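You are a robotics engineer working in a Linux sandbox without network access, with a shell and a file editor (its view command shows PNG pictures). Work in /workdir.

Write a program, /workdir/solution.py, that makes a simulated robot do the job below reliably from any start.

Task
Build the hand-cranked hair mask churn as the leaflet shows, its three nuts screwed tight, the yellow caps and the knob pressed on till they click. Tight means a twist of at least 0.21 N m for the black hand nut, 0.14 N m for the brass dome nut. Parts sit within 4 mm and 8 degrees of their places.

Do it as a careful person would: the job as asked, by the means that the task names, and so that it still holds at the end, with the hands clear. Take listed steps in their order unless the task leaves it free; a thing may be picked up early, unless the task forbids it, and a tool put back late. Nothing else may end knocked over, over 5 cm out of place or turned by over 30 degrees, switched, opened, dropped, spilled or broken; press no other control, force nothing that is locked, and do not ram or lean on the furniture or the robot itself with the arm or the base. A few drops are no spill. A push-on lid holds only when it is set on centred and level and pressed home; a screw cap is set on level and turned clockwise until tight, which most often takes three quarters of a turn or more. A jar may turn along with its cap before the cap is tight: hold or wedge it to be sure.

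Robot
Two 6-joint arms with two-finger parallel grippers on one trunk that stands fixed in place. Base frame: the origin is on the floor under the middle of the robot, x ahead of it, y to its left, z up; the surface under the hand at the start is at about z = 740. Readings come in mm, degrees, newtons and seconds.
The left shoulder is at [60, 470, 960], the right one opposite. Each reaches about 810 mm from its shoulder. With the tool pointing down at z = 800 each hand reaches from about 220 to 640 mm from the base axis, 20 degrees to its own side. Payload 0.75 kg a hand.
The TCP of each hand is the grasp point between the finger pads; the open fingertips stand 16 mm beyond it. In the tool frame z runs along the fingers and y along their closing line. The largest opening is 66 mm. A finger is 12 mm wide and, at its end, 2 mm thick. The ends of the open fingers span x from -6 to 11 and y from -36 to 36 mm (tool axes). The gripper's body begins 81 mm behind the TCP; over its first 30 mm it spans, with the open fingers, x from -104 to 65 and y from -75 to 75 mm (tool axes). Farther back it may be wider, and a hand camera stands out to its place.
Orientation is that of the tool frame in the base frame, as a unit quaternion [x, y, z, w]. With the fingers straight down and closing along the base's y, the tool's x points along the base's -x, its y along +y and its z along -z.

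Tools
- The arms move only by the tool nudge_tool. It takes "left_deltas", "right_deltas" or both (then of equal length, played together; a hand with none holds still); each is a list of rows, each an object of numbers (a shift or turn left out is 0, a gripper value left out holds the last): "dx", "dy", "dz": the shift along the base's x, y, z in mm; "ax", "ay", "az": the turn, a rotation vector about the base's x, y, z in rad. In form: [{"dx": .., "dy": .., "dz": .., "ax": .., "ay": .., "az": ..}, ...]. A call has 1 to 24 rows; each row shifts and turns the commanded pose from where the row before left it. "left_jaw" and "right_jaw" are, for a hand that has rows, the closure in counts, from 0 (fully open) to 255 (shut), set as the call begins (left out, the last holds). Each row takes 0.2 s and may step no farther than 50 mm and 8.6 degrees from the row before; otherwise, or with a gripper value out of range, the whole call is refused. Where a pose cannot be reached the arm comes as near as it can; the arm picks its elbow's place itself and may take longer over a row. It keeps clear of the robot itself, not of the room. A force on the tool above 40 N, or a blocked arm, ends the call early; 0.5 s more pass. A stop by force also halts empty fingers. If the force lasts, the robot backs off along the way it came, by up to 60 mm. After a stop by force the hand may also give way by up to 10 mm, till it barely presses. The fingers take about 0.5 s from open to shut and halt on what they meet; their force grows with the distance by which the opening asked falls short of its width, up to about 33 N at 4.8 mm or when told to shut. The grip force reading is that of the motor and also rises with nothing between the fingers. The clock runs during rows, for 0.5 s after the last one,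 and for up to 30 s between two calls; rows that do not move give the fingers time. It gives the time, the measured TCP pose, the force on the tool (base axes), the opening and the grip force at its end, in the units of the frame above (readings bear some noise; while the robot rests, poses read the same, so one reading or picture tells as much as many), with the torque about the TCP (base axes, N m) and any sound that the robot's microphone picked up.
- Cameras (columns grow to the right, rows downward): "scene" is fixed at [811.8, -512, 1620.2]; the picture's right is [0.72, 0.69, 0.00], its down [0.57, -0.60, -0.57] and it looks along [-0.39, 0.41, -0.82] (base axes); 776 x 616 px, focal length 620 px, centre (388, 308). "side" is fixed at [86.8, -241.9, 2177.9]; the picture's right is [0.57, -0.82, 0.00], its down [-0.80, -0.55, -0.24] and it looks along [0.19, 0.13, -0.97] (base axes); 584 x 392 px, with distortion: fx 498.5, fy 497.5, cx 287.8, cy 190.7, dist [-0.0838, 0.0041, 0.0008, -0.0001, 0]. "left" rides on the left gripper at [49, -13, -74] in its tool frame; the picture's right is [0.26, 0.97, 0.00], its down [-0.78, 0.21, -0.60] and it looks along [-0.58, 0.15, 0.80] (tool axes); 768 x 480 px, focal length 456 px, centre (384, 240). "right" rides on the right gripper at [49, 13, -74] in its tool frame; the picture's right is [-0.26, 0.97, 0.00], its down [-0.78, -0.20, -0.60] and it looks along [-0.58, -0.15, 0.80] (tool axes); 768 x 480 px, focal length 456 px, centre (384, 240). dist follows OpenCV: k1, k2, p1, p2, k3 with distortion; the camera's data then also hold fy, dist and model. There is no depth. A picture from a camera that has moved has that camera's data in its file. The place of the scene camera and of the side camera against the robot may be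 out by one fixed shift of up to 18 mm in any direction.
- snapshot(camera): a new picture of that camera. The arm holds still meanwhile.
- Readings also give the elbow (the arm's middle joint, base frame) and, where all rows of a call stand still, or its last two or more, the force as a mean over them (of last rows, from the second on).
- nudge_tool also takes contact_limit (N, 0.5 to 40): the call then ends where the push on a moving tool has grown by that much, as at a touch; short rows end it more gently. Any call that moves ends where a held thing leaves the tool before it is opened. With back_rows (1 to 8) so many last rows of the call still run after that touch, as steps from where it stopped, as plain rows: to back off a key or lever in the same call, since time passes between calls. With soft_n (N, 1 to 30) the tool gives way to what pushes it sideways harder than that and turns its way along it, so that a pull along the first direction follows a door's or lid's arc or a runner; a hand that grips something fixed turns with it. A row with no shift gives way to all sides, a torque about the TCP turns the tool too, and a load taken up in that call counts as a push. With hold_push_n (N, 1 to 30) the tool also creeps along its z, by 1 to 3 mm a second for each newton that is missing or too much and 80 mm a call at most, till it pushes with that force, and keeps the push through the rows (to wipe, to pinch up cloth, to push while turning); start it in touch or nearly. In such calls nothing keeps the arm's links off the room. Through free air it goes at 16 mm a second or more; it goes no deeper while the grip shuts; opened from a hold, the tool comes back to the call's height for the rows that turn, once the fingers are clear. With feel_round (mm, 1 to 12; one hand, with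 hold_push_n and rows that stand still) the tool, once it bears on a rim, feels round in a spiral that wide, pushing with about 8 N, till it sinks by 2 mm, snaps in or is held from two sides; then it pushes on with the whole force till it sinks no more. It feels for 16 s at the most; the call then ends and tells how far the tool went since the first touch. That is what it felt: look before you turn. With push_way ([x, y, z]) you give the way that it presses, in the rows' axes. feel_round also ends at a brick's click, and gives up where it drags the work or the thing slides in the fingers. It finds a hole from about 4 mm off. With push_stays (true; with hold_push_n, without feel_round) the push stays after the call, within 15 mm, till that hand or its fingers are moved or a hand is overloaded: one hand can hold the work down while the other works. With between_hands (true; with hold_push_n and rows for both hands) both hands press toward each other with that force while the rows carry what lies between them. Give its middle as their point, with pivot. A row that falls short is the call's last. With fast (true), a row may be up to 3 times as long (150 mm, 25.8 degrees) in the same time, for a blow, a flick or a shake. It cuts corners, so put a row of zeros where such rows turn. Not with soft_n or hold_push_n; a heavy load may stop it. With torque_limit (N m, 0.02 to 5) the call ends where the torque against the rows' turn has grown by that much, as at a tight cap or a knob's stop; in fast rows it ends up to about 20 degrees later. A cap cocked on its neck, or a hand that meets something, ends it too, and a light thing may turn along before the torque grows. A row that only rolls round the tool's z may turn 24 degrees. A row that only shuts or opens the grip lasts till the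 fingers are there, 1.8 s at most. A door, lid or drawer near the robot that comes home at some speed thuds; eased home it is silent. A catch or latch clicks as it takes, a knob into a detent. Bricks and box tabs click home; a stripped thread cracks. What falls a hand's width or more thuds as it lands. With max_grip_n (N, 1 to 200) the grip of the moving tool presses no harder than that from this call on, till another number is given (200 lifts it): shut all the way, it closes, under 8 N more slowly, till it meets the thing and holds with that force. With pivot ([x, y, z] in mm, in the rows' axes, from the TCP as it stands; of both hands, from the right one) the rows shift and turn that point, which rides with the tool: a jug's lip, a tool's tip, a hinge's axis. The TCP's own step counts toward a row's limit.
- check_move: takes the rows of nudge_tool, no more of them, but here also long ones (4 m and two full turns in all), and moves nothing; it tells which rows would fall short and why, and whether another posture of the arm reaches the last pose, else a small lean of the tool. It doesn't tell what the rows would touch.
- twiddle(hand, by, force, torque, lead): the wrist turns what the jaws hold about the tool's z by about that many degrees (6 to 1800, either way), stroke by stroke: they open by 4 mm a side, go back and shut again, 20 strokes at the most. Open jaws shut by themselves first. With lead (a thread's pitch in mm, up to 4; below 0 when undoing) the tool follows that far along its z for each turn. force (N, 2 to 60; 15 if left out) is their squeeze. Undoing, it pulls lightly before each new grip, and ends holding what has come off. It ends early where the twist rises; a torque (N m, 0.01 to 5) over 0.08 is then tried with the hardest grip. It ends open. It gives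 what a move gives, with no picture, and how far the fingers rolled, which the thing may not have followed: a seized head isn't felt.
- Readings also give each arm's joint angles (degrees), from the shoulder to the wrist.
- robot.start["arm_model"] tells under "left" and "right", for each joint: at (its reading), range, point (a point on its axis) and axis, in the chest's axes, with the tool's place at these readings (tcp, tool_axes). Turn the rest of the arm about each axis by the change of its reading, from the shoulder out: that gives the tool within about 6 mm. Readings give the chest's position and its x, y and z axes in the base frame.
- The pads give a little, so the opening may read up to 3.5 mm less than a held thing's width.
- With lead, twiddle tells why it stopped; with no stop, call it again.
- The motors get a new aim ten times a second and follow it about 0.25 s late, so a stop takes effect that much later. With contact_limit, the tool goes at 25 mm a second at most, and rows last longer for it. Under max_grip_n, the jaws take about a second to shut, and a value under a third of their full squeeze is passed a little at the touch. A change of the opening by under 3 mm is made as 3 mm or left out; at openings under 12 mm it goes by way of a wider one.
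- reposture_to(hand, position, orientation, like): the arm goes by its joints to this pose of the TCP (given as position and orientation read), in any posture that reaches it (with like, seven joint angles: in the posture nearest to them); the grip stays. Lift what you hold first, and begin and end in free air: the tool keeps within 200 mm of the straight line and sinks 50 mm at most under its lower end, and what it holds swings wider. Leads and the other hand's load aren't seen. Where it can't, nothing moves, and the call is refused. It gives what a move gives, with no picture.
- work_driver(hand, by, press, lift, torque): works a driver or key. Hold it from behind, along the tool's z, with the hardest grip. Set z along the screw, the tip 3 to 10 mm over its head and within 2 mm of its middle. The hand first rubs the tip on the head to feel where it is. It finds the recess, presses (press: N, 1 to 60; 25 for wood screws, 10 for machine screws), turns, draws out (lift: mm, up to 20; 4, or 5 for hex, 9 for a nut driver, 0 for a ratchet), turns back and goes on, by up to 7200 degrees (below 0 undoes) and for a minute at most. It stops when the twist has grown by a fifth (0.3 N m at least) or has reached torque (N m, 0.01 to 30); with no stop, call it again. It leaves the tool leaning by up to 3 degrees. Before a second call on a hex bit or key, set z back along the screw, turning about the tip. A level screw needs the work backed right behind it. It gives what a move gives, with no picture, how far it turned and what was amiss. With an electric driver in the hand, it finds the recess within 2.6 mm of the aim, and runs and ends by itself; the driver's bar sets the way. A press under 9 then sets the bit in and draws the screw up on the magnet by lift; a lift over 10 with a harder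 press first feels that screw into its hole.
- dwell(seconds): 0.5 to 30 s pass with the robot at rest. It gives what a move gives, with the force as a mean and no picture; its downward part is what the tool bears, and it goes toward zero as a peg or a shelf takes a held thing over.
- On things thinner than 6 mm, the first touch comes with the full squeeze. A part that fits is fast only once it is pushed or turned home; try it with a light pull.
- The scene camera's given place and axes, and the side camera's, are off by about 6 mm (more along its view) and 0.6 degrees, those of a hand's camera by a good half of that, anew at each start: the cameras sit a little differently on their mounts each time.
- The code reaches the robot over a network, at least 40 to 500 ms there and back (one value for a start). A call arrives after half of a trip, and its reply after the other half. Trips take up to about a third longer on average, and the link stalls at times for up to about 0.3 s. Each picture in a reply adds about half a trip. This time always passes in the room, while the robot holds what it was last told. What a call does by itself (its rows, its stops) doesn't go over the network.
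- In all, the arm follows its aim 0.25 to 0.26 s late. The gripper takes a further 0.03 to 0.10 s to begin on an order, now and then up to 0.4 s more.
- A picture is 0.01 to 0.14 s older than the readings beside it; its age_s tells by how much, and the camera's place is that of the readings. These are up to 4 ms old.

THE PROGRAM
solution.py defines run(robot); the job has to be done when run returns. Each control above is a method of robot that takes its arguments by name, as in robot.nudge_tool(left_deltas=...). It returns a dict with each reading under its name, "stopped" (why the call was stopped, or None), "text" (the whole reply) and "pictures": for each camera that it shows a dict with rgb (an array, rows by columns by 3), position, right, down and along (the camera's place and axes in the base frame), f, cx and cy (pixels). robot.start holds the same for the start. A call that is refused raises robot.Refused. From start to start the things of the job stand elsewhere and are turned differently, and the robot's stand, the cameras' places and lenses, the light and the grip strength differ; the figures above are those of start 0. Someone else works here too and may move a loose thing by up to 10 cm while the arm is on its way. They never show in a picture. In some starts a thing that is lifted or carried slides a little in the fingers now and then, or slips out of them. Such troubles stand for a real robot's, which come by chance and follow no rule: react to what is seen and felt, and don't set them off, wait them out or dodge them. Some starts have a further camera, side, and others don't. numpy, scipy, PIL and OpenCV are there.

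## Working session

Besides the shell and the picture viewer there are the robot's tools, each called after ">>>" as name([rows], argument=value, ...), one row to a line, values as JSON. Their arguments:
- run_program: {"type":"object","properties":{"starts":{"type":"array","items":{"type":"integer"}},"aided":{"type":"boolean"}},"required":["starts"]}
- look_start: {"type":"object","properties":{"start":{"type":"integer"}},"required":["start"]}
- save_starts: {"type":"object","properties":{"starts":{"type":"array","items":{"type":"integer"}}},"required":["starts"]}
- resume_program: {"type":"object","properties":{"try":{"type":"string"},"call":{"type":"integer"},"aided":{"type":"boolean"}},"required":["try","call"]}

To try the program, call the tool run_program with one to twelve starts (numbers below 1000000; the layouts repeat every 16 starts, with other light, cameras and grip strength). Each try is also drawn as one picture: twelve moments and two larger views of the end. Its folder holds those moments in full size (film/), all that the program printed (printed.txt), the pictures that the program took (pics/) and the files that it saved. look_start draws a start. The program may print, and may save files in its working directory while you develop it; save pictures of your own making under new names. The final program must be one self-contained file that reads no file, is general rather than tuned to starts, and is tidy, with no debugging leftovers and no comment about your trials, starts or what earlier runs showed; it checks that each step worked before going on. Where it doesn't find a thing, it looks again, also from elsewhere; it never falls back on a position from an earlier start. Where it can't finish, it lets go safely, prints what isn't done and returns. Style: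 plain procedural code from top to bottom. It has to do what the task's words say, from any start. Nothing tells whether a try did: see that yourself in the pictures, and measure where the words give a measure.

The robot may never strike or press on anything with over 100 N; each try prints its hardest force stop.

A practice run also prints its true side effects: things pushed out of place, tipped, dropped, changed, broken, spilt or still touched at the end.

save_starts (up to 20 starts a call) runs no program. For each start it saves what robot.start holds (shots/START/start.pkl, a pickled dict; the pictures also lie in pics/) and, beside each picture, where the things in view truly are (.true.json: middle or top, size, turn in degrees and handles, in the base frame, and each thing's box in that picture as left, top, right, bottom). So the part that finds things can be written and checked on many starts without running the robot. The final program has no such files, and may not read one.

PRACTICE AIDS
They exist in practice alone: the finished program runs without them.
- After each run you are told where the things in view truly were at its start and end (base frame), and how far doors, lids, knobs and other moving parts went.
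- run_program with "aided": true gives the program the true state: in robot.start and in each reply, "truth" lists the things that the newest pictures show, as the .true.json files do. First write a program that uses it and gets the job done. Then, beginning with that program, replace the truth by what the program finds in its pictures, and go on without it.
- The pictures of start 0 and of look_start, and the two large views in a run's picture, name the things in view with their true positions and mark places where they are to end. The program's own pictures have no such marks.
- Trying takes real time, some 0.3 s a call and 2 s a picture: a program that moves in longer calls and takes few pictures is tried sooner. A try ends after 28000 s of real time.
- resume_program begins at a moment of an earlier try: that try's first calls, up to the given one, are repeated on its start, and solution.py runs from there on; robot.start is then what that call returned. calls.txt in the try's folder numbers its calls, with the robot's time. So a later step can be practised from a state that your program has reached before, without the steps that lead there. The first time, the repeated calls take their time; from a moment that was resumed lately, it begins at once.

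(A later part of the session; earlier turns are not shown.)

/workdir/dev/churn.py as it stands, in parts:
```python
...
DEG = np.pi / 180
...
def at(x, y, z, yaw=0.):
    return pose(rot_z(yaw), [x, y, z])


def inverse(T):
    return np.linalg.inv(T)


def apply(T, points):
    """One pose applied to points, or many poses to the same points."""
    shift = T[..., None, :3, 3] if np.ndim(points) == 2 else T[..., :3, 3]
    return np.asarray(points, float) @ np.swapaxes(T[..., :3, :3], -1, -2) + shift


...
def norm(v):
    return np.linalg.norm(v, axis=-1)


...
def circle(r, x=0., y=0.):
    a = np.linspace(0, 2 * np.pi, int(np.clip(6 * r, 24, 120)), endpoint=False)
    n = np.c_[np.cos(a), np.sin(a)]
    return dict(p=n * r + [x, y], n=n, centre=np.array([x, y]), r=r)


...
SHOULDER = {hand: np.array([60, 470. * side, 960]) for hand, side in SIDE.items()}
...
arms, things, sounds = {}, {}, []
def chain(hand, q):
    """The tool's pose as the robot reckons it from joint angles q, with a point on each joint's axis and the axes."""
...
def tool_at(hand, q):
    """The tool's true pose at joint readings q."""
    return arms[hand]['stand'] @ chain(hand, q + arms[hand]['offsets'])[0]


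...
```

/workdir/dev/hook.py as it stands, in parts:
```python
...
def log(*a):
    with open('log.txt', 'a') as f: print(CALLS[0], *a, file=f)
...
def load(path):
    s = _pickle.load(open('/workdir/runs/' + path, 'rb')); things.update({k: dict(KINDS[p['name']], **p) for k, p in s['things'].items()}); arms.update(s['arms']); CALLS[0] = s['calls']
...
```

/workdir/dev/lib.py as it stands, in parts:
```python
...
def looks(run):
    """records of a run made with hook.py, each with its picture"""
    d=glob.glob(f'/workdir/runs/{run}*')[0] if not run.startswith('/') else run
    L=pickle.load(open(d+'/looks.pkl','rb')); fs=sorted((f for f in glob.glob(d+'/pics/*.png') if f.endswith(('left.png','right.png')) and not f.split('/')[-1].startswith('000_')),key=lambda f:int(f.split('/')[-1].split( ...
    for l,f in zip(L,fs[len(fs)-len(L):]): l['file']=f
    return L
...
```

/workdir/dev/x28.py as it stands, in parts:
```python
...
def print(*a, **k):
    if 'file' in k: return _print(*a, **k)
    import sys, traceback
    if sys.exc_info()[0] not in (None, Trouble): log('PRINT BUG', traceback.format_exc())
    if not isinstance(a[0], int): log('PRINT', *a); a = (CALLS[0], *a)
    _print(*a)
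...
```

```bash
cd /workdir/dev; cat > t_tmp2.py <<'E'
from lib import *
def moves(run):
    d=glob.glob(f'/workdir/runs/{run}*')[0]; out=[]
    with open(d+'/moves.pkl','rb') as f:
        while True:
            try: out.append(pickle.load(f))
            except EOFError: return out
if __name__=='__main__':
    run,a,b=sys.argv[1],int(sys.argv[2]),int(sys.argv[3])
    for m in moves(run):
        if a<=m['call']<=b:
            h=m['hand']; p=m['path']; T=chain(h,p[-1])[0]; T1=chain(h,m['q1'])[0]
            print(m['call'],h[0],len(p),'q',m['q1']/DEG,'miss',(m['q1']-p[-1])/DEG,'slack0',m['slack0']/DEG,'lead',m['lead']/DEG,'d',(T1-T)[:3,3],'t' if m['touching'] else '')
E
python3 t_tmp2.py 044_start48 276 301;  python3 t_tmp2.py 044_start48 124 136
```

```text
276 l 2 q [-55.58  30.08  95.24  26.01  50.57 -83.69] miss [-0.01  0.07 -0.35 -0.13  0.16  0.05] slack0 [-0.14  0.81  0.4   0.07 -0.23  0.  ] lead [-0.12 -0.81 -0.42 -0.18  0.25  0.1 ] d [ 0.6  -1.34  0.95] 
277 l 3 q [-55.51  22.92  91.14  22.79  60.94 -78.19] miss [ 0.04 -0.12  0.29 -0.01 -0.12 -0.08] slack0 [-0.12 -0.81 -0.42 -0.18  0.25  0.1 ] lead [-0.08 -0.81 -0.42 -0.18  0.25  0.1 ] d [-0.43  1.03 -0.52] 
278 l 1 q [-55.43  38.48  64.85  -1.29  57.17   6.87] miss [ 0.03  0.09  0.12  0.02 -0.35 -0.26] slack0 [-0.08 -0.81 -0.42 -0.18  0.25  0.1 ] lead [ 0.03  0.94 -0.42 -0.18 -0.25  0.1 ] d [ 0.58 -0.21 -1.31] 
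280 l 1 q [-51.    50.13  43.55  -2.5   67.32  11.59] miss [-0.02 -0.25  0.38  0.22 -0.05 -0.03] slack0 [ 0.03  0.94 -0.42 -0.18 -0.25  0.1 ] lead [ 0.15  1.01 -0.42 -0.18  0.25  0.1 ] d [-0.2   1.07  0.38] 
281 l 11 q [-51.    50.68  46.15  -3.1   64.07  12.  ] miss [-0.01 -0.17  0.81 -0.31 -0.66  0.19] slack0 [ 0.15  1.01 -0.42 -0.18  0.25  0.1 ] lead [-0.15  1.01  0.42 -0.18 -0.25  0.1 ] d [-1.23 -0.06 -2.42] 
282 l 12 q [-50.99  50.82  45.15  -2.9   64.93  11.71] miss [-0.   -0.03 -0.19 -0.11  0.2  -0.1 ] slack0 [-0.15  1.01  0.42 -0.18 -0.25  0.1 ] lead [-0.15  1.01  0.42 -0.18 -0.25  0.1 ] d [-0.22 -0.33  1.32] 
284 l 1 q [-51.    51.56  45.4   -3.    63.84  11.8 ] miss [-0.    0.34 -0.92 -0.05  0.47 -0.02] slack0 [-0.15  1.01  0.42 -0.18 -0.25  0.1 ] lead [-0.15  1.01  0.42 -0.18 -0.25  0.1 ] d [ 0.82 -1.35  1.51] t
285 l 1 q [-51.02  50.97  46.81  -2.89  62.41  12.08] miss [-0.02 -0.48 -0.06  0.09 -0.17  0.2 ] slack0 [-0.15  0.67  1.34 -0.13 -0.72  0.12] lead [-0.14 -0.74  0.42 -0.09 -0.25  0.1 ] d [ 1.02 -1.14  5.83] t
286 l 1 q [-50.9   51.27  46.58  -2.8   62.24  11.71] miss [ 0.1  -0.29 -0.54  0.19  0.03 -0.2 ] slack0 [-0.12 -0.26  0.48 -0.18 -0.08 -0.1 ] lead [-0.09  1.01  0.42 -0.18 -0.25 -0.1 ] d [ 2.93 -0.93  6.64] t
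287 l 1 q [-50.83  51.45  46.43  -2.79  62.11  11.66] miss [ 0.17 -0.24 -0.94  0.22  0.27 -0.27] slack0 [-0.19  1.3   0.96 -0.37 -0.28  0.1 ] lead [-0.15  1.01  0.42 -0.18 -0.25  0.1 ] d [ 4.07 -0.98  8.25] t
288 l 24 q [-51.12  51.35  46.47  -2.29  63.28  11.58] miss [-0.02 -0.01 -0.15  0.37  0.22 -0.09] slack0 [-0.32  1.25  1.36 -0.4  -0.52  0.37] lead [0.09 1.01 0.42 0.09 0.25 0.1 ] d [0.63 0.62 0.82] t
289 l 1 q [-51.13  51.44  46.28  -2.19  63.37  11.56] miss [-0.01 -0.04 -0.49  0.12  0.53 -0.04] slack0 [ 0.12  1.02  0.57 -0.28  0.03  0.19] lead [ 0.12  1.01  0.42 -0.18 -0.25  0.1 ] d [ 0.33 -0.11  2.91] t
290 l 1 q [-51.19  51.4   46.4   -2.2   62.9   11.61] miss [-0.07 -0.2  -0.64  0.11  0.43 -0.02] slack0 [ 0.13  1.05  0.91 -0.3  -0.78  0.14] lead [ 0.15  1.01  0.42 -0.18 -0.25  0.1 ] d [ 0.53 -1.42  5.71] t
291 l 1 q [-51.19  50.91  43.57  -2.    66.12  11.51] miss [ 0.    0.19 -0.68  0.12  0.4   0.07] slack0 [ 0.22  1.21  1.06 -0.29 -0.68  0.12] lead [ 0.15 -1.01 -0.42 -0.01  0.25 -0.1 ] d [ 0.95 -0.51  1.81] 
292 l 1 q [-55.69  38.62  64.38  -0.6   58.21   6.61] miss [-0.05  0.05  0.01  0.44  0.31 -0.16] slack0 [ 0.15 -1.01 -0.42 -0.01  0.25 -0.1 ] lead [-0.15 -0.94  0.42  0.18 -0.25 -0.1 ] d [ 0.04  1.36 -0.88] 
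294 l 1 q [-52.21  63.13  18.7    1.2   86.97  -1.01] miss [-0.04 -2.96  7.41 -0.08 -3.88  0.22] slack0 [-0.15 -0.94  0.42  0.18 -0.25 -0.1 ] lead [ 0.15  1.05 -0.42  0.18  0.25 -0.1 ] d [-1.57  0.84 -8.01] 
295 l 11 q [-52.01  65.96  11.23   1.1   89.31  -1.2 ] miss [ 0.17 -1.6  -0.06 -0.18 -0.06  0.03] slack0 [ 0.15  1.05 -0.42  0.18  0.25 -0.1 ] lead [-0.15 -1.05  0.42  0.18 -0.25 -0.1 ] d [ 2.34 -1.06 18.16] 
296 l 12 q [-52.1   67.2   11.23   1.1   89.57  -1.28] miss [ 0.08 -0.37 -0.06 -0.19  0.2  -0.04] slack0 [-0.15 -1.05  0.42  0.18 -0.25 -0.1 ] lead [-0.15 -1.05  0.42  0.18 -0.25 -0.1 ] d [0.15 0.19 4.25] 
297 l 11 q [-52.22  67.05  11.23   1.5   89.52  -1.5 ] miss [-0.04 -0.51 -0.06  0.22  0.15 -0.26] slack0 [-0.19 -0.87  0.45  0.27 -0.35 -0.08] lead [-0.15 -1.05  0.42  0.18 -0.25 -0.1 ] d [ 0.44 -0.05  5.93] 
298 l 11 q [-52.31  68.07  11.23   1.5   89.4   -1.29] miss [-0.13  0.51 -0.06  0.22  0.03 -0.06] slack0 [-0.12 -0.71  0.46  0.04 -0.35  0.08] lead [-0.15 -1.05  0.42  0.18 -0.25 -0.1 ] d [-0.96  0.1  -5.26] 
299 l 11 q [-52.17  66.99  11.23   1.19  89.48  -1.16] miss [ 0.   -0.57 -0.06 -0.09  0.11  0.08] slack0 [-0.05 -1.43  0.46  0.02 -0.27 -0.06] lead [-0.15 -1.05  0.42  0.18 -0.25 -0.1 ] d [ 0.09 -0.6   6.61] 
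300 l 11 q [-52.21  68.85  11.23   1.6   89.32  -1.19] miss [-0.03  1.29 -0.06  0.32 -0.05  0.05] slack0 [-0.15 -0.59  0.47  0.25 -0.33 -0.16] lead [-0.15 -1.05  0.42  0.18 -0.25 -0.1 ] d [ -0.37   1.72 -13.85] 
125 l 1 q [-55.93  51.03  43.42  13.31  64.55 151.58] miss [ 0.1   0.05 -0.27 -0.3   0.44  0.32] slack0 [-0.15  1.02 -0.42  0.18 -0.25  0.1 ] lead [ 0.15 -1.01  0.42 -0.18 -0.25  0.1 ] d [-0.04  0.71  0.43] 
126 l 11 q [-56.09  51.2   46.79  14.19  60.9  150.32] miss [-0.05 -0.36  1.12  0.28 -0.72 -0.3 ] slack0 [ 0.15 -1.01  0.42 -0.18 -0.25  0.1 ] lead [-0.15  1.01  0.42  0.18 -0.25 -0.1 ] d [-0.82  1.18 -2.16] 
127 l 12 q [-56.13  51.74  45.74  13.82  61.73 150.64] miss [-0.1   0.18  0.07 -0.09  0.11  0.03] slack0 [-0.15  1.01  0.42  0.18 -0.25 -0.1 ] lead [-0.15  1.01  0.42  0.18 -0.25 -0.1 ] d [-1.53 -0.04 -2.69] 
128 l 12 q [-56.28  52.    45.28  14.39  61.91 150.43] miss [-0.24  0.44 -0.38  0.48  0.29 -0.18] slack0 [-0.1   0.92  0.38  0.22 -0.3  -0.11] lead [-0.15  1.01  0.42  0.18 -0.25 -0.1 ] d [-0.9  -0.77 -2.43] 
129 l 12 q [-56.01  51.71  45.47  13.9   62.02 150.59] miss [ 0.02  0.15 -0.2  -0.01  0.4  -0.02] slack0 [ 0.01  0.72  0.68 -0.14 -0.44  0.02] lead [-0.15  1.01  0.42  0.18 -0.25 -0.1 ] d [-0.12  0.86 -0.89] 
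130 l 12 q [-55.99  51.73  44.94  13.79  61.93 150.73] miss [ 0.05  0.17 -0.73 -0.12  0.31  0.11] slack0 [-0.17  0.9   0.57  0.19 -0.55 -0.08] lead [-0.15  1.01  0.42  0.18 -0.25 -0.1 ] d [ 1.11 -1.06  2.35] 
131 l 11 q [-56.1   52.    45.1   13.9   62.01 150.7 ] miss [-0.07  0.44 -0.57 -0.01  0.39  0.09] slack0 [-0.19  0.87  1.01  0.28 -0.5  -0.19] lead [-0.15  1.01  0.42  0.18 -0.25 -0.1 ] d [-0.3  -0.65 -1.68] 
133 l 1 q [-56.12  52.21  45.81  14.1   60.78 150.11] miss [-0.01 -0.24 -0.33  0.    0.24 -0.2 ] slack0 [-0.15  1.01  0.42  0.18 -0.25 -0.1 ] lead [-0.15  1.01  0.42  0.18 -0.25 -0.1 ] d [ 0.48 -0.78  4.6 ] t
134 l 1 q [-56.11  52.31  46.17  14.2   60.13 150.1 ] miss [-0.   -0.28 -0.22  0.06 -0.06 -0.11] slack0 [-0.14  1.26  0.75  0.18 -0.49  0.1 ] lead [-0.12  1.01  0.42  0.18 -0.25  0.1 ] d [ 0.93 -1.16  4.61] t
135 l 1 q [-56.13  52.32  46.25  14.41  59.83 150.07] miss [-0.03 -0.39 -0.36  0.22 -0.   -0.04] slack0 [-0.11  1.29  0.64  0.12 -0.19  0.21] lead [-0.11  1.01  0.42  0.11 -0.25  0.1 ] d [ 1.44 -1.57  6.89] t
136 l 24 q [-55.99  52.07  46.7   14.29  60.22 150.22] miss [ 0.06 -0.22  0.11  0.11  0.1   0.06] slack0 [-0.08  1.41  0.78 -0.1  -0.25  0.14] lead [ 0.09  1.01  0.42 -0.    0.25  0.1 ] d [0.62 0.98 1.72] t
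```

```bash
cd /workdir/dev; cat > t_tmp.py <<'E'
from lib import *
from t_tmp2 import moves
def track(run,a,b):
    L=looks(run); M=moves(run); print(run)
    for m in M:
        if a<=m['call']<=b and m['touching']:
            l=[x for x in L if x['call']<=m['call']][-1]; s=l['state']; h=m['hand']; arms[h]=dict(s['arms'][h])
            G=arms[h]['grip']; B=s['things']['base']['T']@at(25,0,21.7); T=inverse(B)@tool_at(h,m['q1'])@G; A=inverse(B)@tool_at(h,m['path'][-1])@G
            pin=apply(T,inverse(G)[:3,3])[0]
            e=apply(T,np.array([[-48,0,0],[48,0,0.]])); e=e[np.argsort(e[:,0])]
            print(m['call'],'aim',round(A[2,3],1),'mid',T[:3,3].round(1),'ends z',e[:,2].round(1),'r',(norm(e[:,:2])-48).round(1),'F',m['F'],'M',m['M'],'pin',round(pin))
track('044_start63',123,130); track('044_start63',142,146);track('044_start63',159,164);track('044_start63',171,177); track('044_start63',195,201); track('044_start48',132,141); track('044_start48',283,290); track('034_start0',162,170)
E
python3 t_tmp.py
```

```text
044_start63
124 aim 62.9 mid [ 0.3 -1.4 62.5] ends z [62.6 62.4] r [-0.3  0.3] F [2.0, -3.2, 4.6] M [-0.2, 0.13, -0.01] pin 19
125 aim 60.1 mid [ 0.2 -1.8 62. ] ends z [62.1 62. ] r [-0.2  0.3] F [2.9, -3.6, 5.1] M [-0.16, 0.14, 0.02] pin 19
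126 aim 57.6 mid [ 0.6 -2.3 62. ] ends z [62.  61.9] r [-0.5  0.6] F [-2.1, 2.9, 5.9] M [-0.14, 0.13, 0.0] pin 20
127 aim 55.1 mid [-0.6 -2.9 62. ] ends z [62.3 61.8] r [ 0.7 -0.5] F [0.9, 0.0, 6.0] M [-0.16, 0.08, 0.04] pin 19
128 aim 59.5 mid [-2.  -3.6 62. ] ends z [62.6 61.5] r [ 2.1 -1.9] F [1.0, -0.1, 4.8] M [-0.09, 0.17, 0.02] pin 17
129 aim 57.0 mid [-2.7 -4.7 60.9] ends z [61.7 60.2] r [ 3.  -2.5] F [2.4, -2.5, 6.0] M [-0.18, 0.18, 0.05] pin 17
130 aim 50.9 mid [-4.8 -7.8 59.1] ends z [60.6 57.6] r [ 5.4 -4.3] F [0.8, -1.0, 7.1] M [-0.23, 0.1, 0.01] pin 15
044_start63
143 aim 65.0 mid [-0.1  0.4 64.6] ends z [64.7 64.5] r [ 0.1 -0.1] F [1.8, -3.5, 1.4] M [0.06, 0.07, 0.08] pin 19
144 aim 59.8 mid [-0.4 -1.2 62.5] ends z [62.5 62.5] r [ 0.5 -0.4] F [-6.2, 10.4, -0.3] M [0.03, 0.08, 0.01] pin 18
145 aim 57.3 mid [ 0.8  0.7 55.8] ends z [55.6 56. ] r [-0.8  0.8] F [-5.0, 7.7, -0.4] M [-0.09, -0.09, -0.04] pin 19
146 aim 45.8 mid [ 0.7  1.5 46.4] ends z [46.4 46.4] r [-0.7  0.8] F [0.1, -2.2, 0.7] M [0.13, 0.15, 0.04] pin 19
044_start63
160 aim 64.2 mid [-0.6 -0.2 63.8] ends z [63.8 63.8] r [ 0.6 -0.6] F [0.2, -1.2, 2.5] M [-0.04, 0.11, 0.02] pin 18
161 aim 59.5 mid [-1.  -1.5 63. ] ends z [63.2 62.8] r [ 1.  -0.9] F [-1.5, 0.7, 4.9] M [-0.01, 0.12, -0.01] pin 18
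162 aim 57.0 mid [-1.4 -2.3 62.1] ends z [62.4 61.8] r [ 1.5 -1.3] F [0.1, -0.9, 4.9] M [-0.11, 0.18, 0.0] pin 17
163 aim 61.5 mid [ 1.2 -0.5 60.7] ends z [60.6 60.9] r [-1.2  1.2] F [4.3, -6.8, 5.2] M [-0.2, 0.01, 0.03] pin 20
164 aim 50.7 mid [-0.5 -3.6 60. ] ends z [60.4 59.6] r [ 0.7 -0.4] F [0.2, -1.0, 8.2] M [-0.29, 0.12, -0.02] pin 18
044_start63
172 aim 62.8 mid [ 0.7 -0.2 64.1] ends z [64.  64.2] r [-0.7  0.7] F [-1.0, 0.9, 2.1] M [0.01, 0.09, 0.03] pin 19
173 aim 59.3 mid [ 0.2 -1.2 63. ] ends z [63.2 62.8] r [-0.1  0.2] F [-3.7, 6.0, 2.0] M [-0.21, -0.01, -0.03] pin 19
174 aim 56.8 mid [-0.1 -1.2 62.1] ends z [62.3 61.8] r [ 0.1 -0.1] F [1.3, -0.9, 5.3] M [-0.05, 0.15, 0.0] pin 19
175 aim 61.3 mid [ 1.3  0.  60.8] ends z [60.4 61.1] r [-1.3  1.3] F [0.7, -0.7, 2.4] M [0.01, 0.04, 0.04] pin 20
176 aim 58.3 mid [ 1.9  0.6 56.3] ends z [55.8 56.8] r [-1.9  1.9] F [-4.8, 8.9, -0.3] M [-0.11, -0.04, -0.01] pin 20
177 aim 46.3 mid [ 1.4  0.6 48.1] ends z [47.8 48.5] r [-1.3  1.4] F [0.7, -1.8, 2.2] M [0.07, 0.11, 0.09] pin 20
044_start63
196 aim 66.2 mid [ 0.  -1.3 65.7] ends z [65.9 65.5] r [-0.   0.1] F [1.7, -2.0, 1.8] M [0.11, 0.11, 0.05] pin 19
197 aim 60.3 mid [-0.9 -2.5 63.8] ends z [64.2 63.3] r [ 1.  -0.8] F [-0.9, 1.8, 3.9] M [-0.05, 0.21, 0.0] pin 18
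198 aim 57.8 mid [-1.  -3.  62.6] ends z [63.  62.1] r [ 1.1 -0.9] F [-3.2, 4.6, 4.4] M [-0.11, 0.08, -0.01] pin 18
199 aim 55.3 mid [-1.6 -3.4 61.9] ends z [62.6 61.2] r [ 1.7 -1.5] F [-2.7, 3.7, 5.1] M [-0.09, 0.04, 0.0] pin 17
200 aim 59.4 mid [-1.8 -3.9 61.2] ends z [61.8 60.6] r [ 2.  -1.7] F [-6.3, 10.6, 2.9] M [-0.31, -0.04, -0.09] pin 17
201 aim 51.2 mid [-3.2 -6.8 60.6] ends z [61.6 59.6] r [ 3.8 -2.8] F [-2.5, 3.7, 7.2] M [-0.28, 0.08, -0.01] pin 16
044_start48
133 aim 62.4 mid [-1.5 -0.1 66.9] ends z [67.  66.8] r [ 1.5 -1.5] F [0.0, -0.9, 2.4] M [0.12, 0.12, 0.06] pin -19
134 aim 59.8 mid [-2.  -0.7 64.3] ends z [64.5 64.1] r [ 2. -2.] F [-0.3, -0.3, 2.7] M [0.07, 0.16, 0.04] pin -19
135 aim 57.3 mid [-2.4 -1.4 64.1] ends z [64.4 63.9] r [ 2.5 -2.4] F [0.4, 0.3, 4.3] M [0.02, 0.11, 0.03] pin -20
136 aim 61.8 mid [ 0.9 -0.8 63.6] ends z [63.4 63.7] r [-0.9  0.9] F [1.9, -3.9, 1.8] M [0.19, 0.1, 0.08] pin -17
137 aim 59.8 mid [ 0.5 -1.  63.2] ends z [63.  63.3] r [-0.5  0.5] F [1.6, -1.2, 3.4] M [0.28, 0.09, 0.07] pin -17
138 aim 57.3 mid [ 0.3 -1.  63.2] ends z [63.1 63.2] r [-0.3  0.3] F [-2.1, 1.5, 3.9] M [0.3, 0.09, 0.06] pin -17
139 aim 54.8 mid [-0.2 -1.4 61.3] ends z [61.3 61.3] r [ 0.2 -0.1] F [1.5, -2.4, 4.7] M [0.38, 0.11, 0.09] pin -18
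140 aim 51.3 mid [-0.8 -1.3 57.7] ends z [58.  57.4] r [ 0.8 -0.8] F [1.1, -0.6, 2.3] M [0.11, 0.09, 0.04] pin -18
141 aim 47.7 mid [-0.5 -0.8 51.4] ends z [51.6 51.2] r [ 0.5 -0.5] F [1.0, -1.9, 1.9] M [0.13, 0.08, 0.01] pin -18
044_start48
284 aim 65.3 mid [-1.8 -0.5 66.8] ends z [66.9 66.6] r [ 1.9 -1.8] F [-0.3, 0.5, 3.2] M [0.08, 0.07, 0.01] pin -22
285 aim 60.1 mid [-1.9 -1.1 65.8] ends z [66.3 65.4] r [ 1.9 -1.9] F [7.7, -7.7, 2.5] M [0.02, 0.16, -0.03] pin -22
286 aim 57.6 mid [-1.7 -2.9 64.1] ends z [64.7 63.6] r [ 1.8 -1.7] F [-4.4, 6.8, 4.9] M [-0.22, 0.03, -0.02] pin -22
287 aim 55.1 mid [-1.9 -4.  63.2] ends z [63.8 62.6] r [ 2.1 -1.7] F [-0.6, 3.1, 7.3] M [-0.16, 0.09, 0.01] pin -22
288 aim 62.1 mid [ 0.8 -0.1 63. ] ends z [62.7 63.4] r [-0.8  0.8] F [-1.0, 1.2, 4.5] M [-0.2, -0.1, 0.02] pin -20
289 aim 60.1 mid [ 0.7 -0.4 63.1] ends z [62.7 63.5] r [-0.7  0.7] F [-3.8, 3.4, 6.1] M [0.16, 0.23, 0.06] pin -20
290 aim 57.6 mid [-0.8 -0.8 63.3] ends z [63.1 63.4] r [ 0.8 -0.8] F [0.4, -1.4, 11.9] M [0.26, 0.19, 0.03] pin -21Traceback (most recent call last):
  File "/workdir/dev/t_tmp.py", line 12, in <module>
    track('044_start63',123,130); track('044_start63',142,146);track('044_start63',159,164);track('044_start63',171,177); track('044_start63',195,201); track('044_start48',132,141); track('044_start48',283,290); track('034_start0',162,170)
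                                                                                                                                                                                                                    ~~~~~^^^^^^^^^^^^^^^^^^^^^^
  File "/workdir/dev/t_tmp.py", line 4, in track
    L=looks(run); M=moves(run); print(run)
                    ~~~~~^^^^^
  File "/workdir/dev/t_tmp2.py", line 4, in moves
    with open(d+'/moves.pkl','rb') as f:
         ~~~~^^^^^^^^^^^^^^^^^^^^^
FileNotFoundError: [Errno 2] No such file or directory: '/workdir/runs/034_start0/moves.pkl'
```

```bash
cd /workdir/dev; cat > t_tmp.py <<'E'
from lib import *
from t_tmp2 import moves
S=[]
for run,calls in (('044_start48',(149,151,169,171,191,211,225)),('044_start63',(151,152,183,184,221)),('043_start62',(133,134,135,136))):
    L=looks(run); M=moves(run)
    for m in M:
        if m['call'] in calls:
            l=[x for x in L if x['call']<=m['call']][-1]; s=l['state']; h=m['hand']; arms[h]=dict(s['arms'][h])
            T=inverse(s['things']['base']['T']@at(25,0,18))@tool_at(h,m['q1'])
            # rim points in the tool's frame that are nearest to the finger
            rim=np.vstack([np.c_[circle(r)['p'],np.full(120,z)] for r,z in ((51,69),(51.5,70),(53.3,70),(54,69))]); P=apply(inverse(T),rim)
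            print(run,m['call'],'F',m['F'],'h',round((T@arms[h]['grip'])[2,3]-3.7,1))
            for lo,hi in ((0,12),(12,20),(20,28),(28,36)):
                Q=P[(np.abs(P[:,1])-2.3>=lo)&(np.abs(P[:,1])-2.3<hi)&(P[:,2]<-25)]
                if len(Q): q=Q[np.abs(Q[:,0]).argmin()]; print('      y',lo,hi,'nearest x',q.round(1),end='')
            print()
E
python3 t_tmp.py; cat > t_tmp3.py <<'E'
from lib import *
import re
out=[]
for r in sorted(glob.glob('/workdir/runs/0[34]*_start*')):
    try: txt=open(r+'/log.txt').read().split('\n'); L=pickle.load(open(r+'/looks.pkl','rb'))
    except Exception as e: continue
    for l in txt:
        m=re.match(r'(\d+) aimed (.+?) (left|right)',l)
        if m:
            n=int(m.group(1)); x=[x for x in L if x['call']<=n and x['hand']==m.group(3)][-1]
            q=x['read']+x['errors'][:6]; w=norm(chain(m.group(3),q)[1][3]-SHOULDER[m.group(3)]); out.append((round(w),r.split('/')[-1],n,m.group(2)))
out.sort(); print(len(out),out[-25:])
E
python3 t_tmp3.py
```

```text
044_start48 149 F [1.7, 0.1, 2.7] h 7.2
      y 0 12 nearest x [-34.   13.2 -43.3]      y 12 20 nearest x [-27.6  21.2 -40.1]      y 20 28 nearest x [-15.5  30.  -34.2]      y 28 36 nearest x [  0.3  37.  -25.4]
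044_start48 151 F [-1.0, 2.4, 2.2] h 5.3
      y 0 12 nearest x [-34.2  13.4 -45.6]      y 12 20 nearest x [-27.7  21.4 -42.4]      y 20 28 nearest x [-15.6  30.2 -36.5]      y 28 36 nearest x [  0.3  37.1 -27.7]
044_start48 169 F [0.1, 2.1, 5.5] h 8.4
      y 0 12 nearest x [-33.8  12.7 -41.2]      y 12 20 nearest x [-25.8  22.2 -36.1]      y 20 28 nearest x [-15.5  29.8 -32. ]      y 28 36 nearest x [ -1.7  34.2 -25.1]
044_start48 171 F [1.8, -0.2, 9.9] h 5.3
      y 0 12 nearest x [-34.   14.1 -44.9]      y 12 20 nearest x [-27.7  22.3 -41.7]      y 20 28 nearest x [-18.   30.1 -36.8]      y 28 36 nearest x [ -0.   35.5 -26.6]
044_start48 191 F [-0.2, 3.0, 7.8] h 6.2
      y 0 12 nearest x [-33.4  14.  -44.9]      y 12 20 nearest x [-27.   22.  -41.5]      y 20 28 nearest x [-17.2  29.6 -36.4]      y 28 36 nearest x [  0.6  37.6 -26. ]
044_start48 211 F [-0.7, 3.9, 8.6] h 18.6
      y 0 12 nearest x [-28.8  13.9 -39.9]      y 12 20 nearest x [-23.2  21.9 -35.5]      y 20 28 nearest x [-14.5  29.6 -28.7]      y 28 36 nearest x [-10.7  31.9 -25.6]
044_start48 225 F [-0.1, 2.1, 8.8] h 22.1
      y 0 12 nearest x [-28.5  14.2 -36.6]      y 12 20 nearest x [-22.6  21.9 -32. ]      y 20 28 nearest x [-15.6  27.9 -26.4]      y 28 36 nearest x [-14.3  30.7 -25.4]
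044_start63 151 F [2.0, -1.8, 0.8] h 7.7
      y 0 12 nearest x [-30.  -14.2 -35.2]      y 12 20 nearest x [-22.8 -21.6 -32.2]      y 20 28 nearest x [ -7.3 -30.  -25.7]      y 28 36 nearest x [ -7.8 -31.7 -25.9]
044_start63 152 F [1.7, -2.7, 5.7] h 6.2
      y 0 12 nearest x [-31.8 -12.7 -38. ]      y 12 20 nearest x [-23.  -22.2 -34.3]      y 20 28 nearest x [ -7.8 -30.2 -26.8]      y 28 36 nearest x [ -2.8 -31.9 -25.8]
044_start63 183 F [-1.7, 3.1, 5.1] h 5.6
      y 0 12 nearest x [-28.  -14.3 -38.7]      y 12 20 nearest x [-20.9 -21.6 -35.3]      y 20 28 nearest x [ -3.7 -30.2 -26.1]      y 28 36 nearest x [ -0.9 -31.2 -25.9]
044_start63 184 F [-4.0, 7.8, 5.7] h 5.6
      y 0 12 nearest x [-30.  -13.2 -39.8]      y 12 20 nearest x [-21.5 -22.2 -34.7]      y 20 28 nearest x [ -8.4 -30.2 -29.8]      y 28 36 nearest x [  0.9 -34.4 -25.4]
044_start63 221 F [0.4, -1.2, 9.8] h 9.1
      y 0 12 nearest x [-30.5 -12.6 -38.2]      y 12 20 nearest x [-21.9 -22.1 -33.9]      y 20 28 nearest x [ -7.4 -30.  -25.2]      y 28 36 nearest x [ -5.1 -32.9 -25.2]
043_start62 133 F [-4.5, 6.0, 2.6] h 2.9
      y 0 12 nearest x [ 37.4 -12.7 -52.1]      y 12 20 nearest x [ 32.  -21.4 -48.8]      y 20 28 nearest x [ 23.1 -30.  -43.6]      y 28 36 nearest x [ -0.6 -37.6 -28.4]
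043_start62 134 F [-1.3, 2.9, 8.1] h 2.5
      y 0 12 nearest x [ 37.1 -14.2 -51.3]      y 12 20 nearest x [ 32.7 -20.9 -49.8]      y 20 28 nearest x [ 24.  -29.6 -44.4]      y 28 36 nearest x [ -0.1 -37.8 -30. ]
043_start62 135 F [0.6, 1.7, 11.0] h 2.7
      y 0 12 nearest x [ 37.8 -14.  -51.6]      y 12 20 nearest x [ 32.  -22.3 -48. ]      y 20 28 nearest x [ 24.7 -29.4 -44.6]      y 28 36 nearest x [  0.6 -37.5 -30.1]
043_start62 136 F [7.0, -8.7, 0.1] h 3.0
      y 0 12 nearest x [ 37.2 -14.1 -51. ]      y 12 20 nearest x [ 32.8 -20.8 -49.5]      y 20 28 nearest x [ 24.1 -29.6 -44.2]      y 28 36 nearest x [  0.1 -37.9 -29.7]
477 [(581, '044_start63', 195, 'bar'), (582, '037_start23', 381, 'bridge'), (582, '037_start23', 410, 'bridge'), (582, '043_start62', 826, 'big gear'), (582, '044_start63', 123, 'bar'), (583, '044_start63', 866, 'gear 2'), (584, '034_start0', 897, 'gear 2'), (584, '036_start19', 473, 'nut'), (584, '044_start63', 142, 'bar'), (585, '033_start12', 119, 'bar'), (585, '033_start12', 445, 'nut'), (585, '037_start23', 840, 'gear 2'), (585, '041_start58', 413, 'nut'), (586, '044_start63', 159, 'bar'), (587, '034_start0', 162, 'bar'), (587, '035_start4', 112, 'bar'), (587, '036_start19', 141, 'bar'), (588, '034_start0', 446, 'bridge'), (588, '038_start18', 856, 'gear 2'), (588, '041_start58', 123, 'bar'), (589, '034_start0', 173, 'bar'), (589, '036_start19', 386, 'bridge'), (589, '043_start59', 740, 'gear 2'), (592, '040_start56', 132, 'bar'), (599, '040_start54', 1279, 'cap 2')]
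```

```bash
cd /workdir; cp -r src dev/src_044; cat dev/ed.py; cat dev/hook2.py | head -30; cat dev/t_dry.py
```

```text
def sub(path, old, new, count=1):
    path='/workdir/src/'+path if not path.startswith('/') else path
    s=open(path).read()
    assert old in s, (path, old[:70])
    open(path,'w').write(s.replace(old,new,count))
def cut(path, start, end, new):
    path='/workdir/src/'+path if not path.startswith('/') else path
    s=open(path).read()
    i=s.index(start); j=s.index(end,i) if end else len(s)
    open(path,'w').write(s[:i]+new+s[j:])
S1,S2,S3,S4,S5,S6,S7,S8,S9,SA,SB='s1_geometry.py s2_shapes.py s3_pictures.py s4_arms.py s5_survey.py s6_finding.py s7_planning.py s8_handling.py s9_building.py sa_steps.py sb_main.py'.split()
def _a(_, r, hand, key, seat): log('verify', key, round(things[key].get('share', 0), 2), truly(key))
wrap_fn('verify', _a)
def _a(_, goal, hand, host, seat, entry):
    key = arms[hand]['held']; things[key]['T'] = held_pose(hand); log('aimed', key, hand, off(hand, goal), truly(key), '| host', truly(host) if host != 'base' else '', '| cam', (inverse(things['base']['T']) @ arms[hand]['T'] @ arms[hand]['mount'])[:3, 3] - (inverse(things['base']['T']) @ held_pose(hand))[:3, 3])
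wrap_fn('aim', _a)
def _a(q, r, hand, to, **k): log('roll', round((arms[hand]['q'][5] - q[5]) / DEG, 1), (arms[hand]['q'] - q)[:5] / DEG, 'M', LAST[hand + '_moment'], 'tilt', round(180 - lean(arms[hand]['T']) / DEG, 1), r)
wrap_fn('roll', _a, lambda hand, to, **k: arms[hand]['q'])
def where(hand): return (inverse(things['base']['T']) @ held_pose(hand))[:3, 3]
def _a(s, r, hand, T, force): log('bear', force, where(hand), arms[hand]['force'])
wrap_fn('bear', _a)
def _a(s, r, hand, goal, within): log('shifted', off(hand, goal))
wrap_fn('shift_to', _a)
def _a(T, r, hand): log('watch', rel(things['base']['T'], T))
wrap_fn('watch', _a, lambda hand: things['base']['T'])
def _a(T, r, goal): log('slid', T[:3, 3], goal[:3, 3], things['base']['T'][:3, 3], round(stretch(things['base']['T'], STUD_TOPS, SIDE)), round(stretch(things['base']['T'], [AXLE_TOP], SIDE)))
wrap_fn('slide_base', _a, lambda goal: things['base']['T'])
def _a(T, r, key, near): say('found', key, round(things[key]['score'], 2), middle(things[key]), 'tilt', round(lean(things[key]['T']) / DEG), 'was', near)
wrap_fn('search', _a)
ATTEMPTS = 6
def _a(_, r, hand, goal, level): log('rub', off(hand, goal), arms[hand]['force'])
wrap_fn('rub', _a)
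def _a(_, r, views, part, others):
    if part['name'] in ('cap', 'knob', 'dome nut'): log('wrong way', part['name'], round(r, 2), len(views))
wrap_fn('wrong_way_round', _a)
# whole flow with a perfect mock robot and perfect sight: reports planning dead ends, reach and hand collisions
from lib import *
import time, traceback
OUT=[]; N=dict(rows=0,calls=0,strokes=0); WARN={}
def warn(text,value):
    key=(text,traceback.extract_stack()[-3].name+'<'+'<'.join(f.name for f in traceback.extract_stack()[-4:-7:-1])); WARN[key]=min(WARN.get(key,1e9),value)
def setq(h,q): arms[h].update(q=np.array(q),T=tool_at(h,q))
def follow_(paths,pace=30.,rest=0,touching=False,may_stop=False,jaw=None,**o):
    N['calls']+=1
    for h,path in paths.items():
        rows,_=rows_along(h,path,pace); N['rows']+=len(rows)+rest
        if jaw is not None: arms[h]['width']=jaw
        qs=np.vstack([np.linspace(a,b,int(np.abs(b-a).max()/DEG/2)+2) for a,b in zip([arms[h]['q'],*path],path)]); T=np.array([tool_at(h,q) for q in qs])
        if len(paths)==1:
            H=heights(apart(arms[h]['held'])); r=headroom(H,T,BODY).min()
            if r<3: warn('body',r)
            r=headroom(H,T,np.vstack(finger_corners(CLAW,arms[h]['width']))).min()
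            if r<-1 and not arms[h]['held']: warn('claw',r)
            o=arms[other(h)]; d=norm(T[:,None,:3,3]-T[:,None,:3,2]*np.array([0,80,160])[:,None]-apply(o['T'],[0,0,-80])).min()
            if d<130: warn('hands',d)
        if qs[:,2].min()<12.5*DEG: warn('reach',qs[:,2].min()/DEG)
        if qs[:,4].min()<8*DEG: warn('wrist',qs[:,4].min()/DEG)
        if np.abs(qs[:,3]).max()>130*DEG or np.abs(qs[:,5]).max()>175*DEG: warn('roll',-np.abs(qs[:,[3,5]]).max()/DEG)
        setq(h,path[-1])
    return True
def nearest(h):
    p=apply(arms[h]['T'],[0,0,10]); return min((q for k,q in things.items() if k!='mat'),key=lambda q:norm(apply(q['T'],q['skin'])-p).min()-3*(q['name']=='base'))
def set_jaw_(h,w,**o): N['calls']+=1; arms[h]['width']=w if w else WIDTH[0]
def send_(rows,jaw=None,**o):
    for h in rows: arms[h]['width']=28 if any(norm(middle(things[k])-arms[h]['T'][:3,3])<25 for k in ('nut','nut 2')) else 7
    return True
def roll_(h,to,pace=23,torque_limit=None):
    q=arms[h]['q'].copy(); q[5]=to; setq(h,q)
    if torque_limit in (.12,.1): N['strokes']+=1; return N['strokes']%2
    return torque_limit in (None,.15)
def grip_(v):
    a=arms[v['hand']]; things[a['held']]['T']=a['T']@a['grip']; return True
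def part_(views,key,*a,**k):
    things[key]['share']=1
    if things[key].get('placed'): things[key]['T']=seated(key,things[key]['placed'][2])
    return True
WIDTH=[0]; _pick=pick; _slide=slide_base
def pick_(key,hand,grasp):
    WIDTH[0]=HOLDS[things[key]['name']][0][4]-1; OUT.append(f"{key[:3]}:{hand[0].upper()}{np.degrees(np.arctan2(-grasp[2,0],-grasp[2,2])):.0f}"); _pick(key,hand,grasp)
def slide_(goal): OUT.append(f"[{goal[0,3]:.0f},{goal[1,3]:.0f},{np.degrees(heading(goal)):.0f}]"); _slide(goal)
C.follow,C.set_jaw,C.send,C.roll,C.check_grip,C.check_part,C.pick,C.slide_base=follow_,set_jaw_,send_,roll_,grip_,part_,pick_,slide_
C.look=lambda h:dict(hand=h); C.check_churn=lambda *a,**k:True; C.press=lambda h:True; C.refined=lambda *a:dict(share=0); C.bear=lambda *a:0
C.shows_well=lambda *a:not chance(.1)
C.search=lambda key,near:things[key].update(lost=False)
def pr(s):
    if sys.exc_info()[0] is not Trouble: traceback.print_exc()
    OUT.append("!!"+s+"@"+"<".join(f.name for f in traceback.extract_tb(sys.exc_info()[2])[:0:-1]))
    if os.environ.get("STOP"): pickle.dump((dict(things),{h:dict(a) for h,a in arms.items()},LASTARGS),open(f"/tmp/stop_{i}.pkl","wb")); raise KeyboardInterrupt
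C.print=pr
RNG=np.random.default_rng(int(os.environ.get('FAULT',0)))
def chance(p): return bool(os.environ.get('FAULT')) and RNG.random()<p
C.wrong_way_round=lambda *a:np.float64(-.07)
if os.environ.get('FAULT'):
    _lower=C.lower
    C.lower=lambda h,g,l:(_lower(h,g,l+6) and False) if chance(.25) else _lower(h,g,l)
    C.check_part=lambda *a,**k:np.bool_(not chance(.06) and part_(*a,**k))
    C.check_churn=lambda *a,**k:not chance(.02)
    C.search_churn=lambda:things['base'].update(lost=False)
    C.check_grip=lambda v:np.bool_(grip_(v) and not chance(.03))
    C.press=lambda h:not chance(.3)
    import atexit
    HIT=set()
    def tracer(f,e,a):
        if f.f_code.co_filename.endswith('churn.py') and f.f_code.co_firstlineno>1000:
            def local(f,e,a): HIT.add(f.f_lineno); return local
            return local
    sys.settrace(tracer); atexit.register(lambda:pickle.dump(HIT,open(f"/tmp/hit_{os.environ['FAULT']}.pkl",'wb')))
LASTARGS={}
def keep(name):
    f=getattr(C,name)
    def g(*a,**k): LASTARGS[name]=a; return f(*a,**k)
    setattr(C,name,g)
keep("vantage"); keep("clearest_way")
def shake(seed):
    rng=np.random.default_rng(seed); notes=[]
    for k,p in list(things.items()):
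        if k in('mat','base','bridge') or rng.random()>.3: continue
        for _ in range(200):
            tilt=rng.choice(p['rests']) if rng.random()<.5 else (90 if k=='knob' else 0)
            if tilt==54: tilt=0
            R=rot_z(rng.uniform(0,6.3))@rot_y(tilt*DEG)@rot_z(45*DEG*(tilt==90)); xy=middle(p)[:2]+rng.uniform(-70,70,2)
            q=settled(p,R,xy); W=apply(q['T'],q['skin']); H=grown(heights(apart(k)),8)
            if on_table(W).all() and (H[cells(W)]<=MAT+1).all() and np.ptp(floor(W))==0: things[k]=q; notes.append(f'{k}/{tilt}'); break
    return notes
for i in sys.argv[1:]:
    r=surveys()[int(i)%16]; load_found(r); notes=shake(int(i)) if int(i)>=16 else []; things['base']['seat']=np.eye(4); [p.update(unsure=np.bool_(True)) for p in things.values() if p['name'] in CAPS]; OUT.clear(); WARN.clear(); N.update(rows=0,calls=0); t0=time.time(); failed_grips.clear()
    for h in SIDE: arms[h].update(force=np.zeros(3),held=None,width=66); setq(h,joints_for(h,PARK[h]))
    try:
        persist(centre_base)
        for s in STEPS:
            persist(install,*s)
            for (a,b),v in WARN.items(): OUT.append(f'<<{a} {v:.0f} {b}>>')
            WARN.clear()
        free_hands()
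    except (Trouble,KeyboardInterrupt) as t: OUT.append("GAVE UP")
    print(i,start_of(r)%16,notes,round(time.time()-t0),N,' '.join(OUT),flush=True)
```

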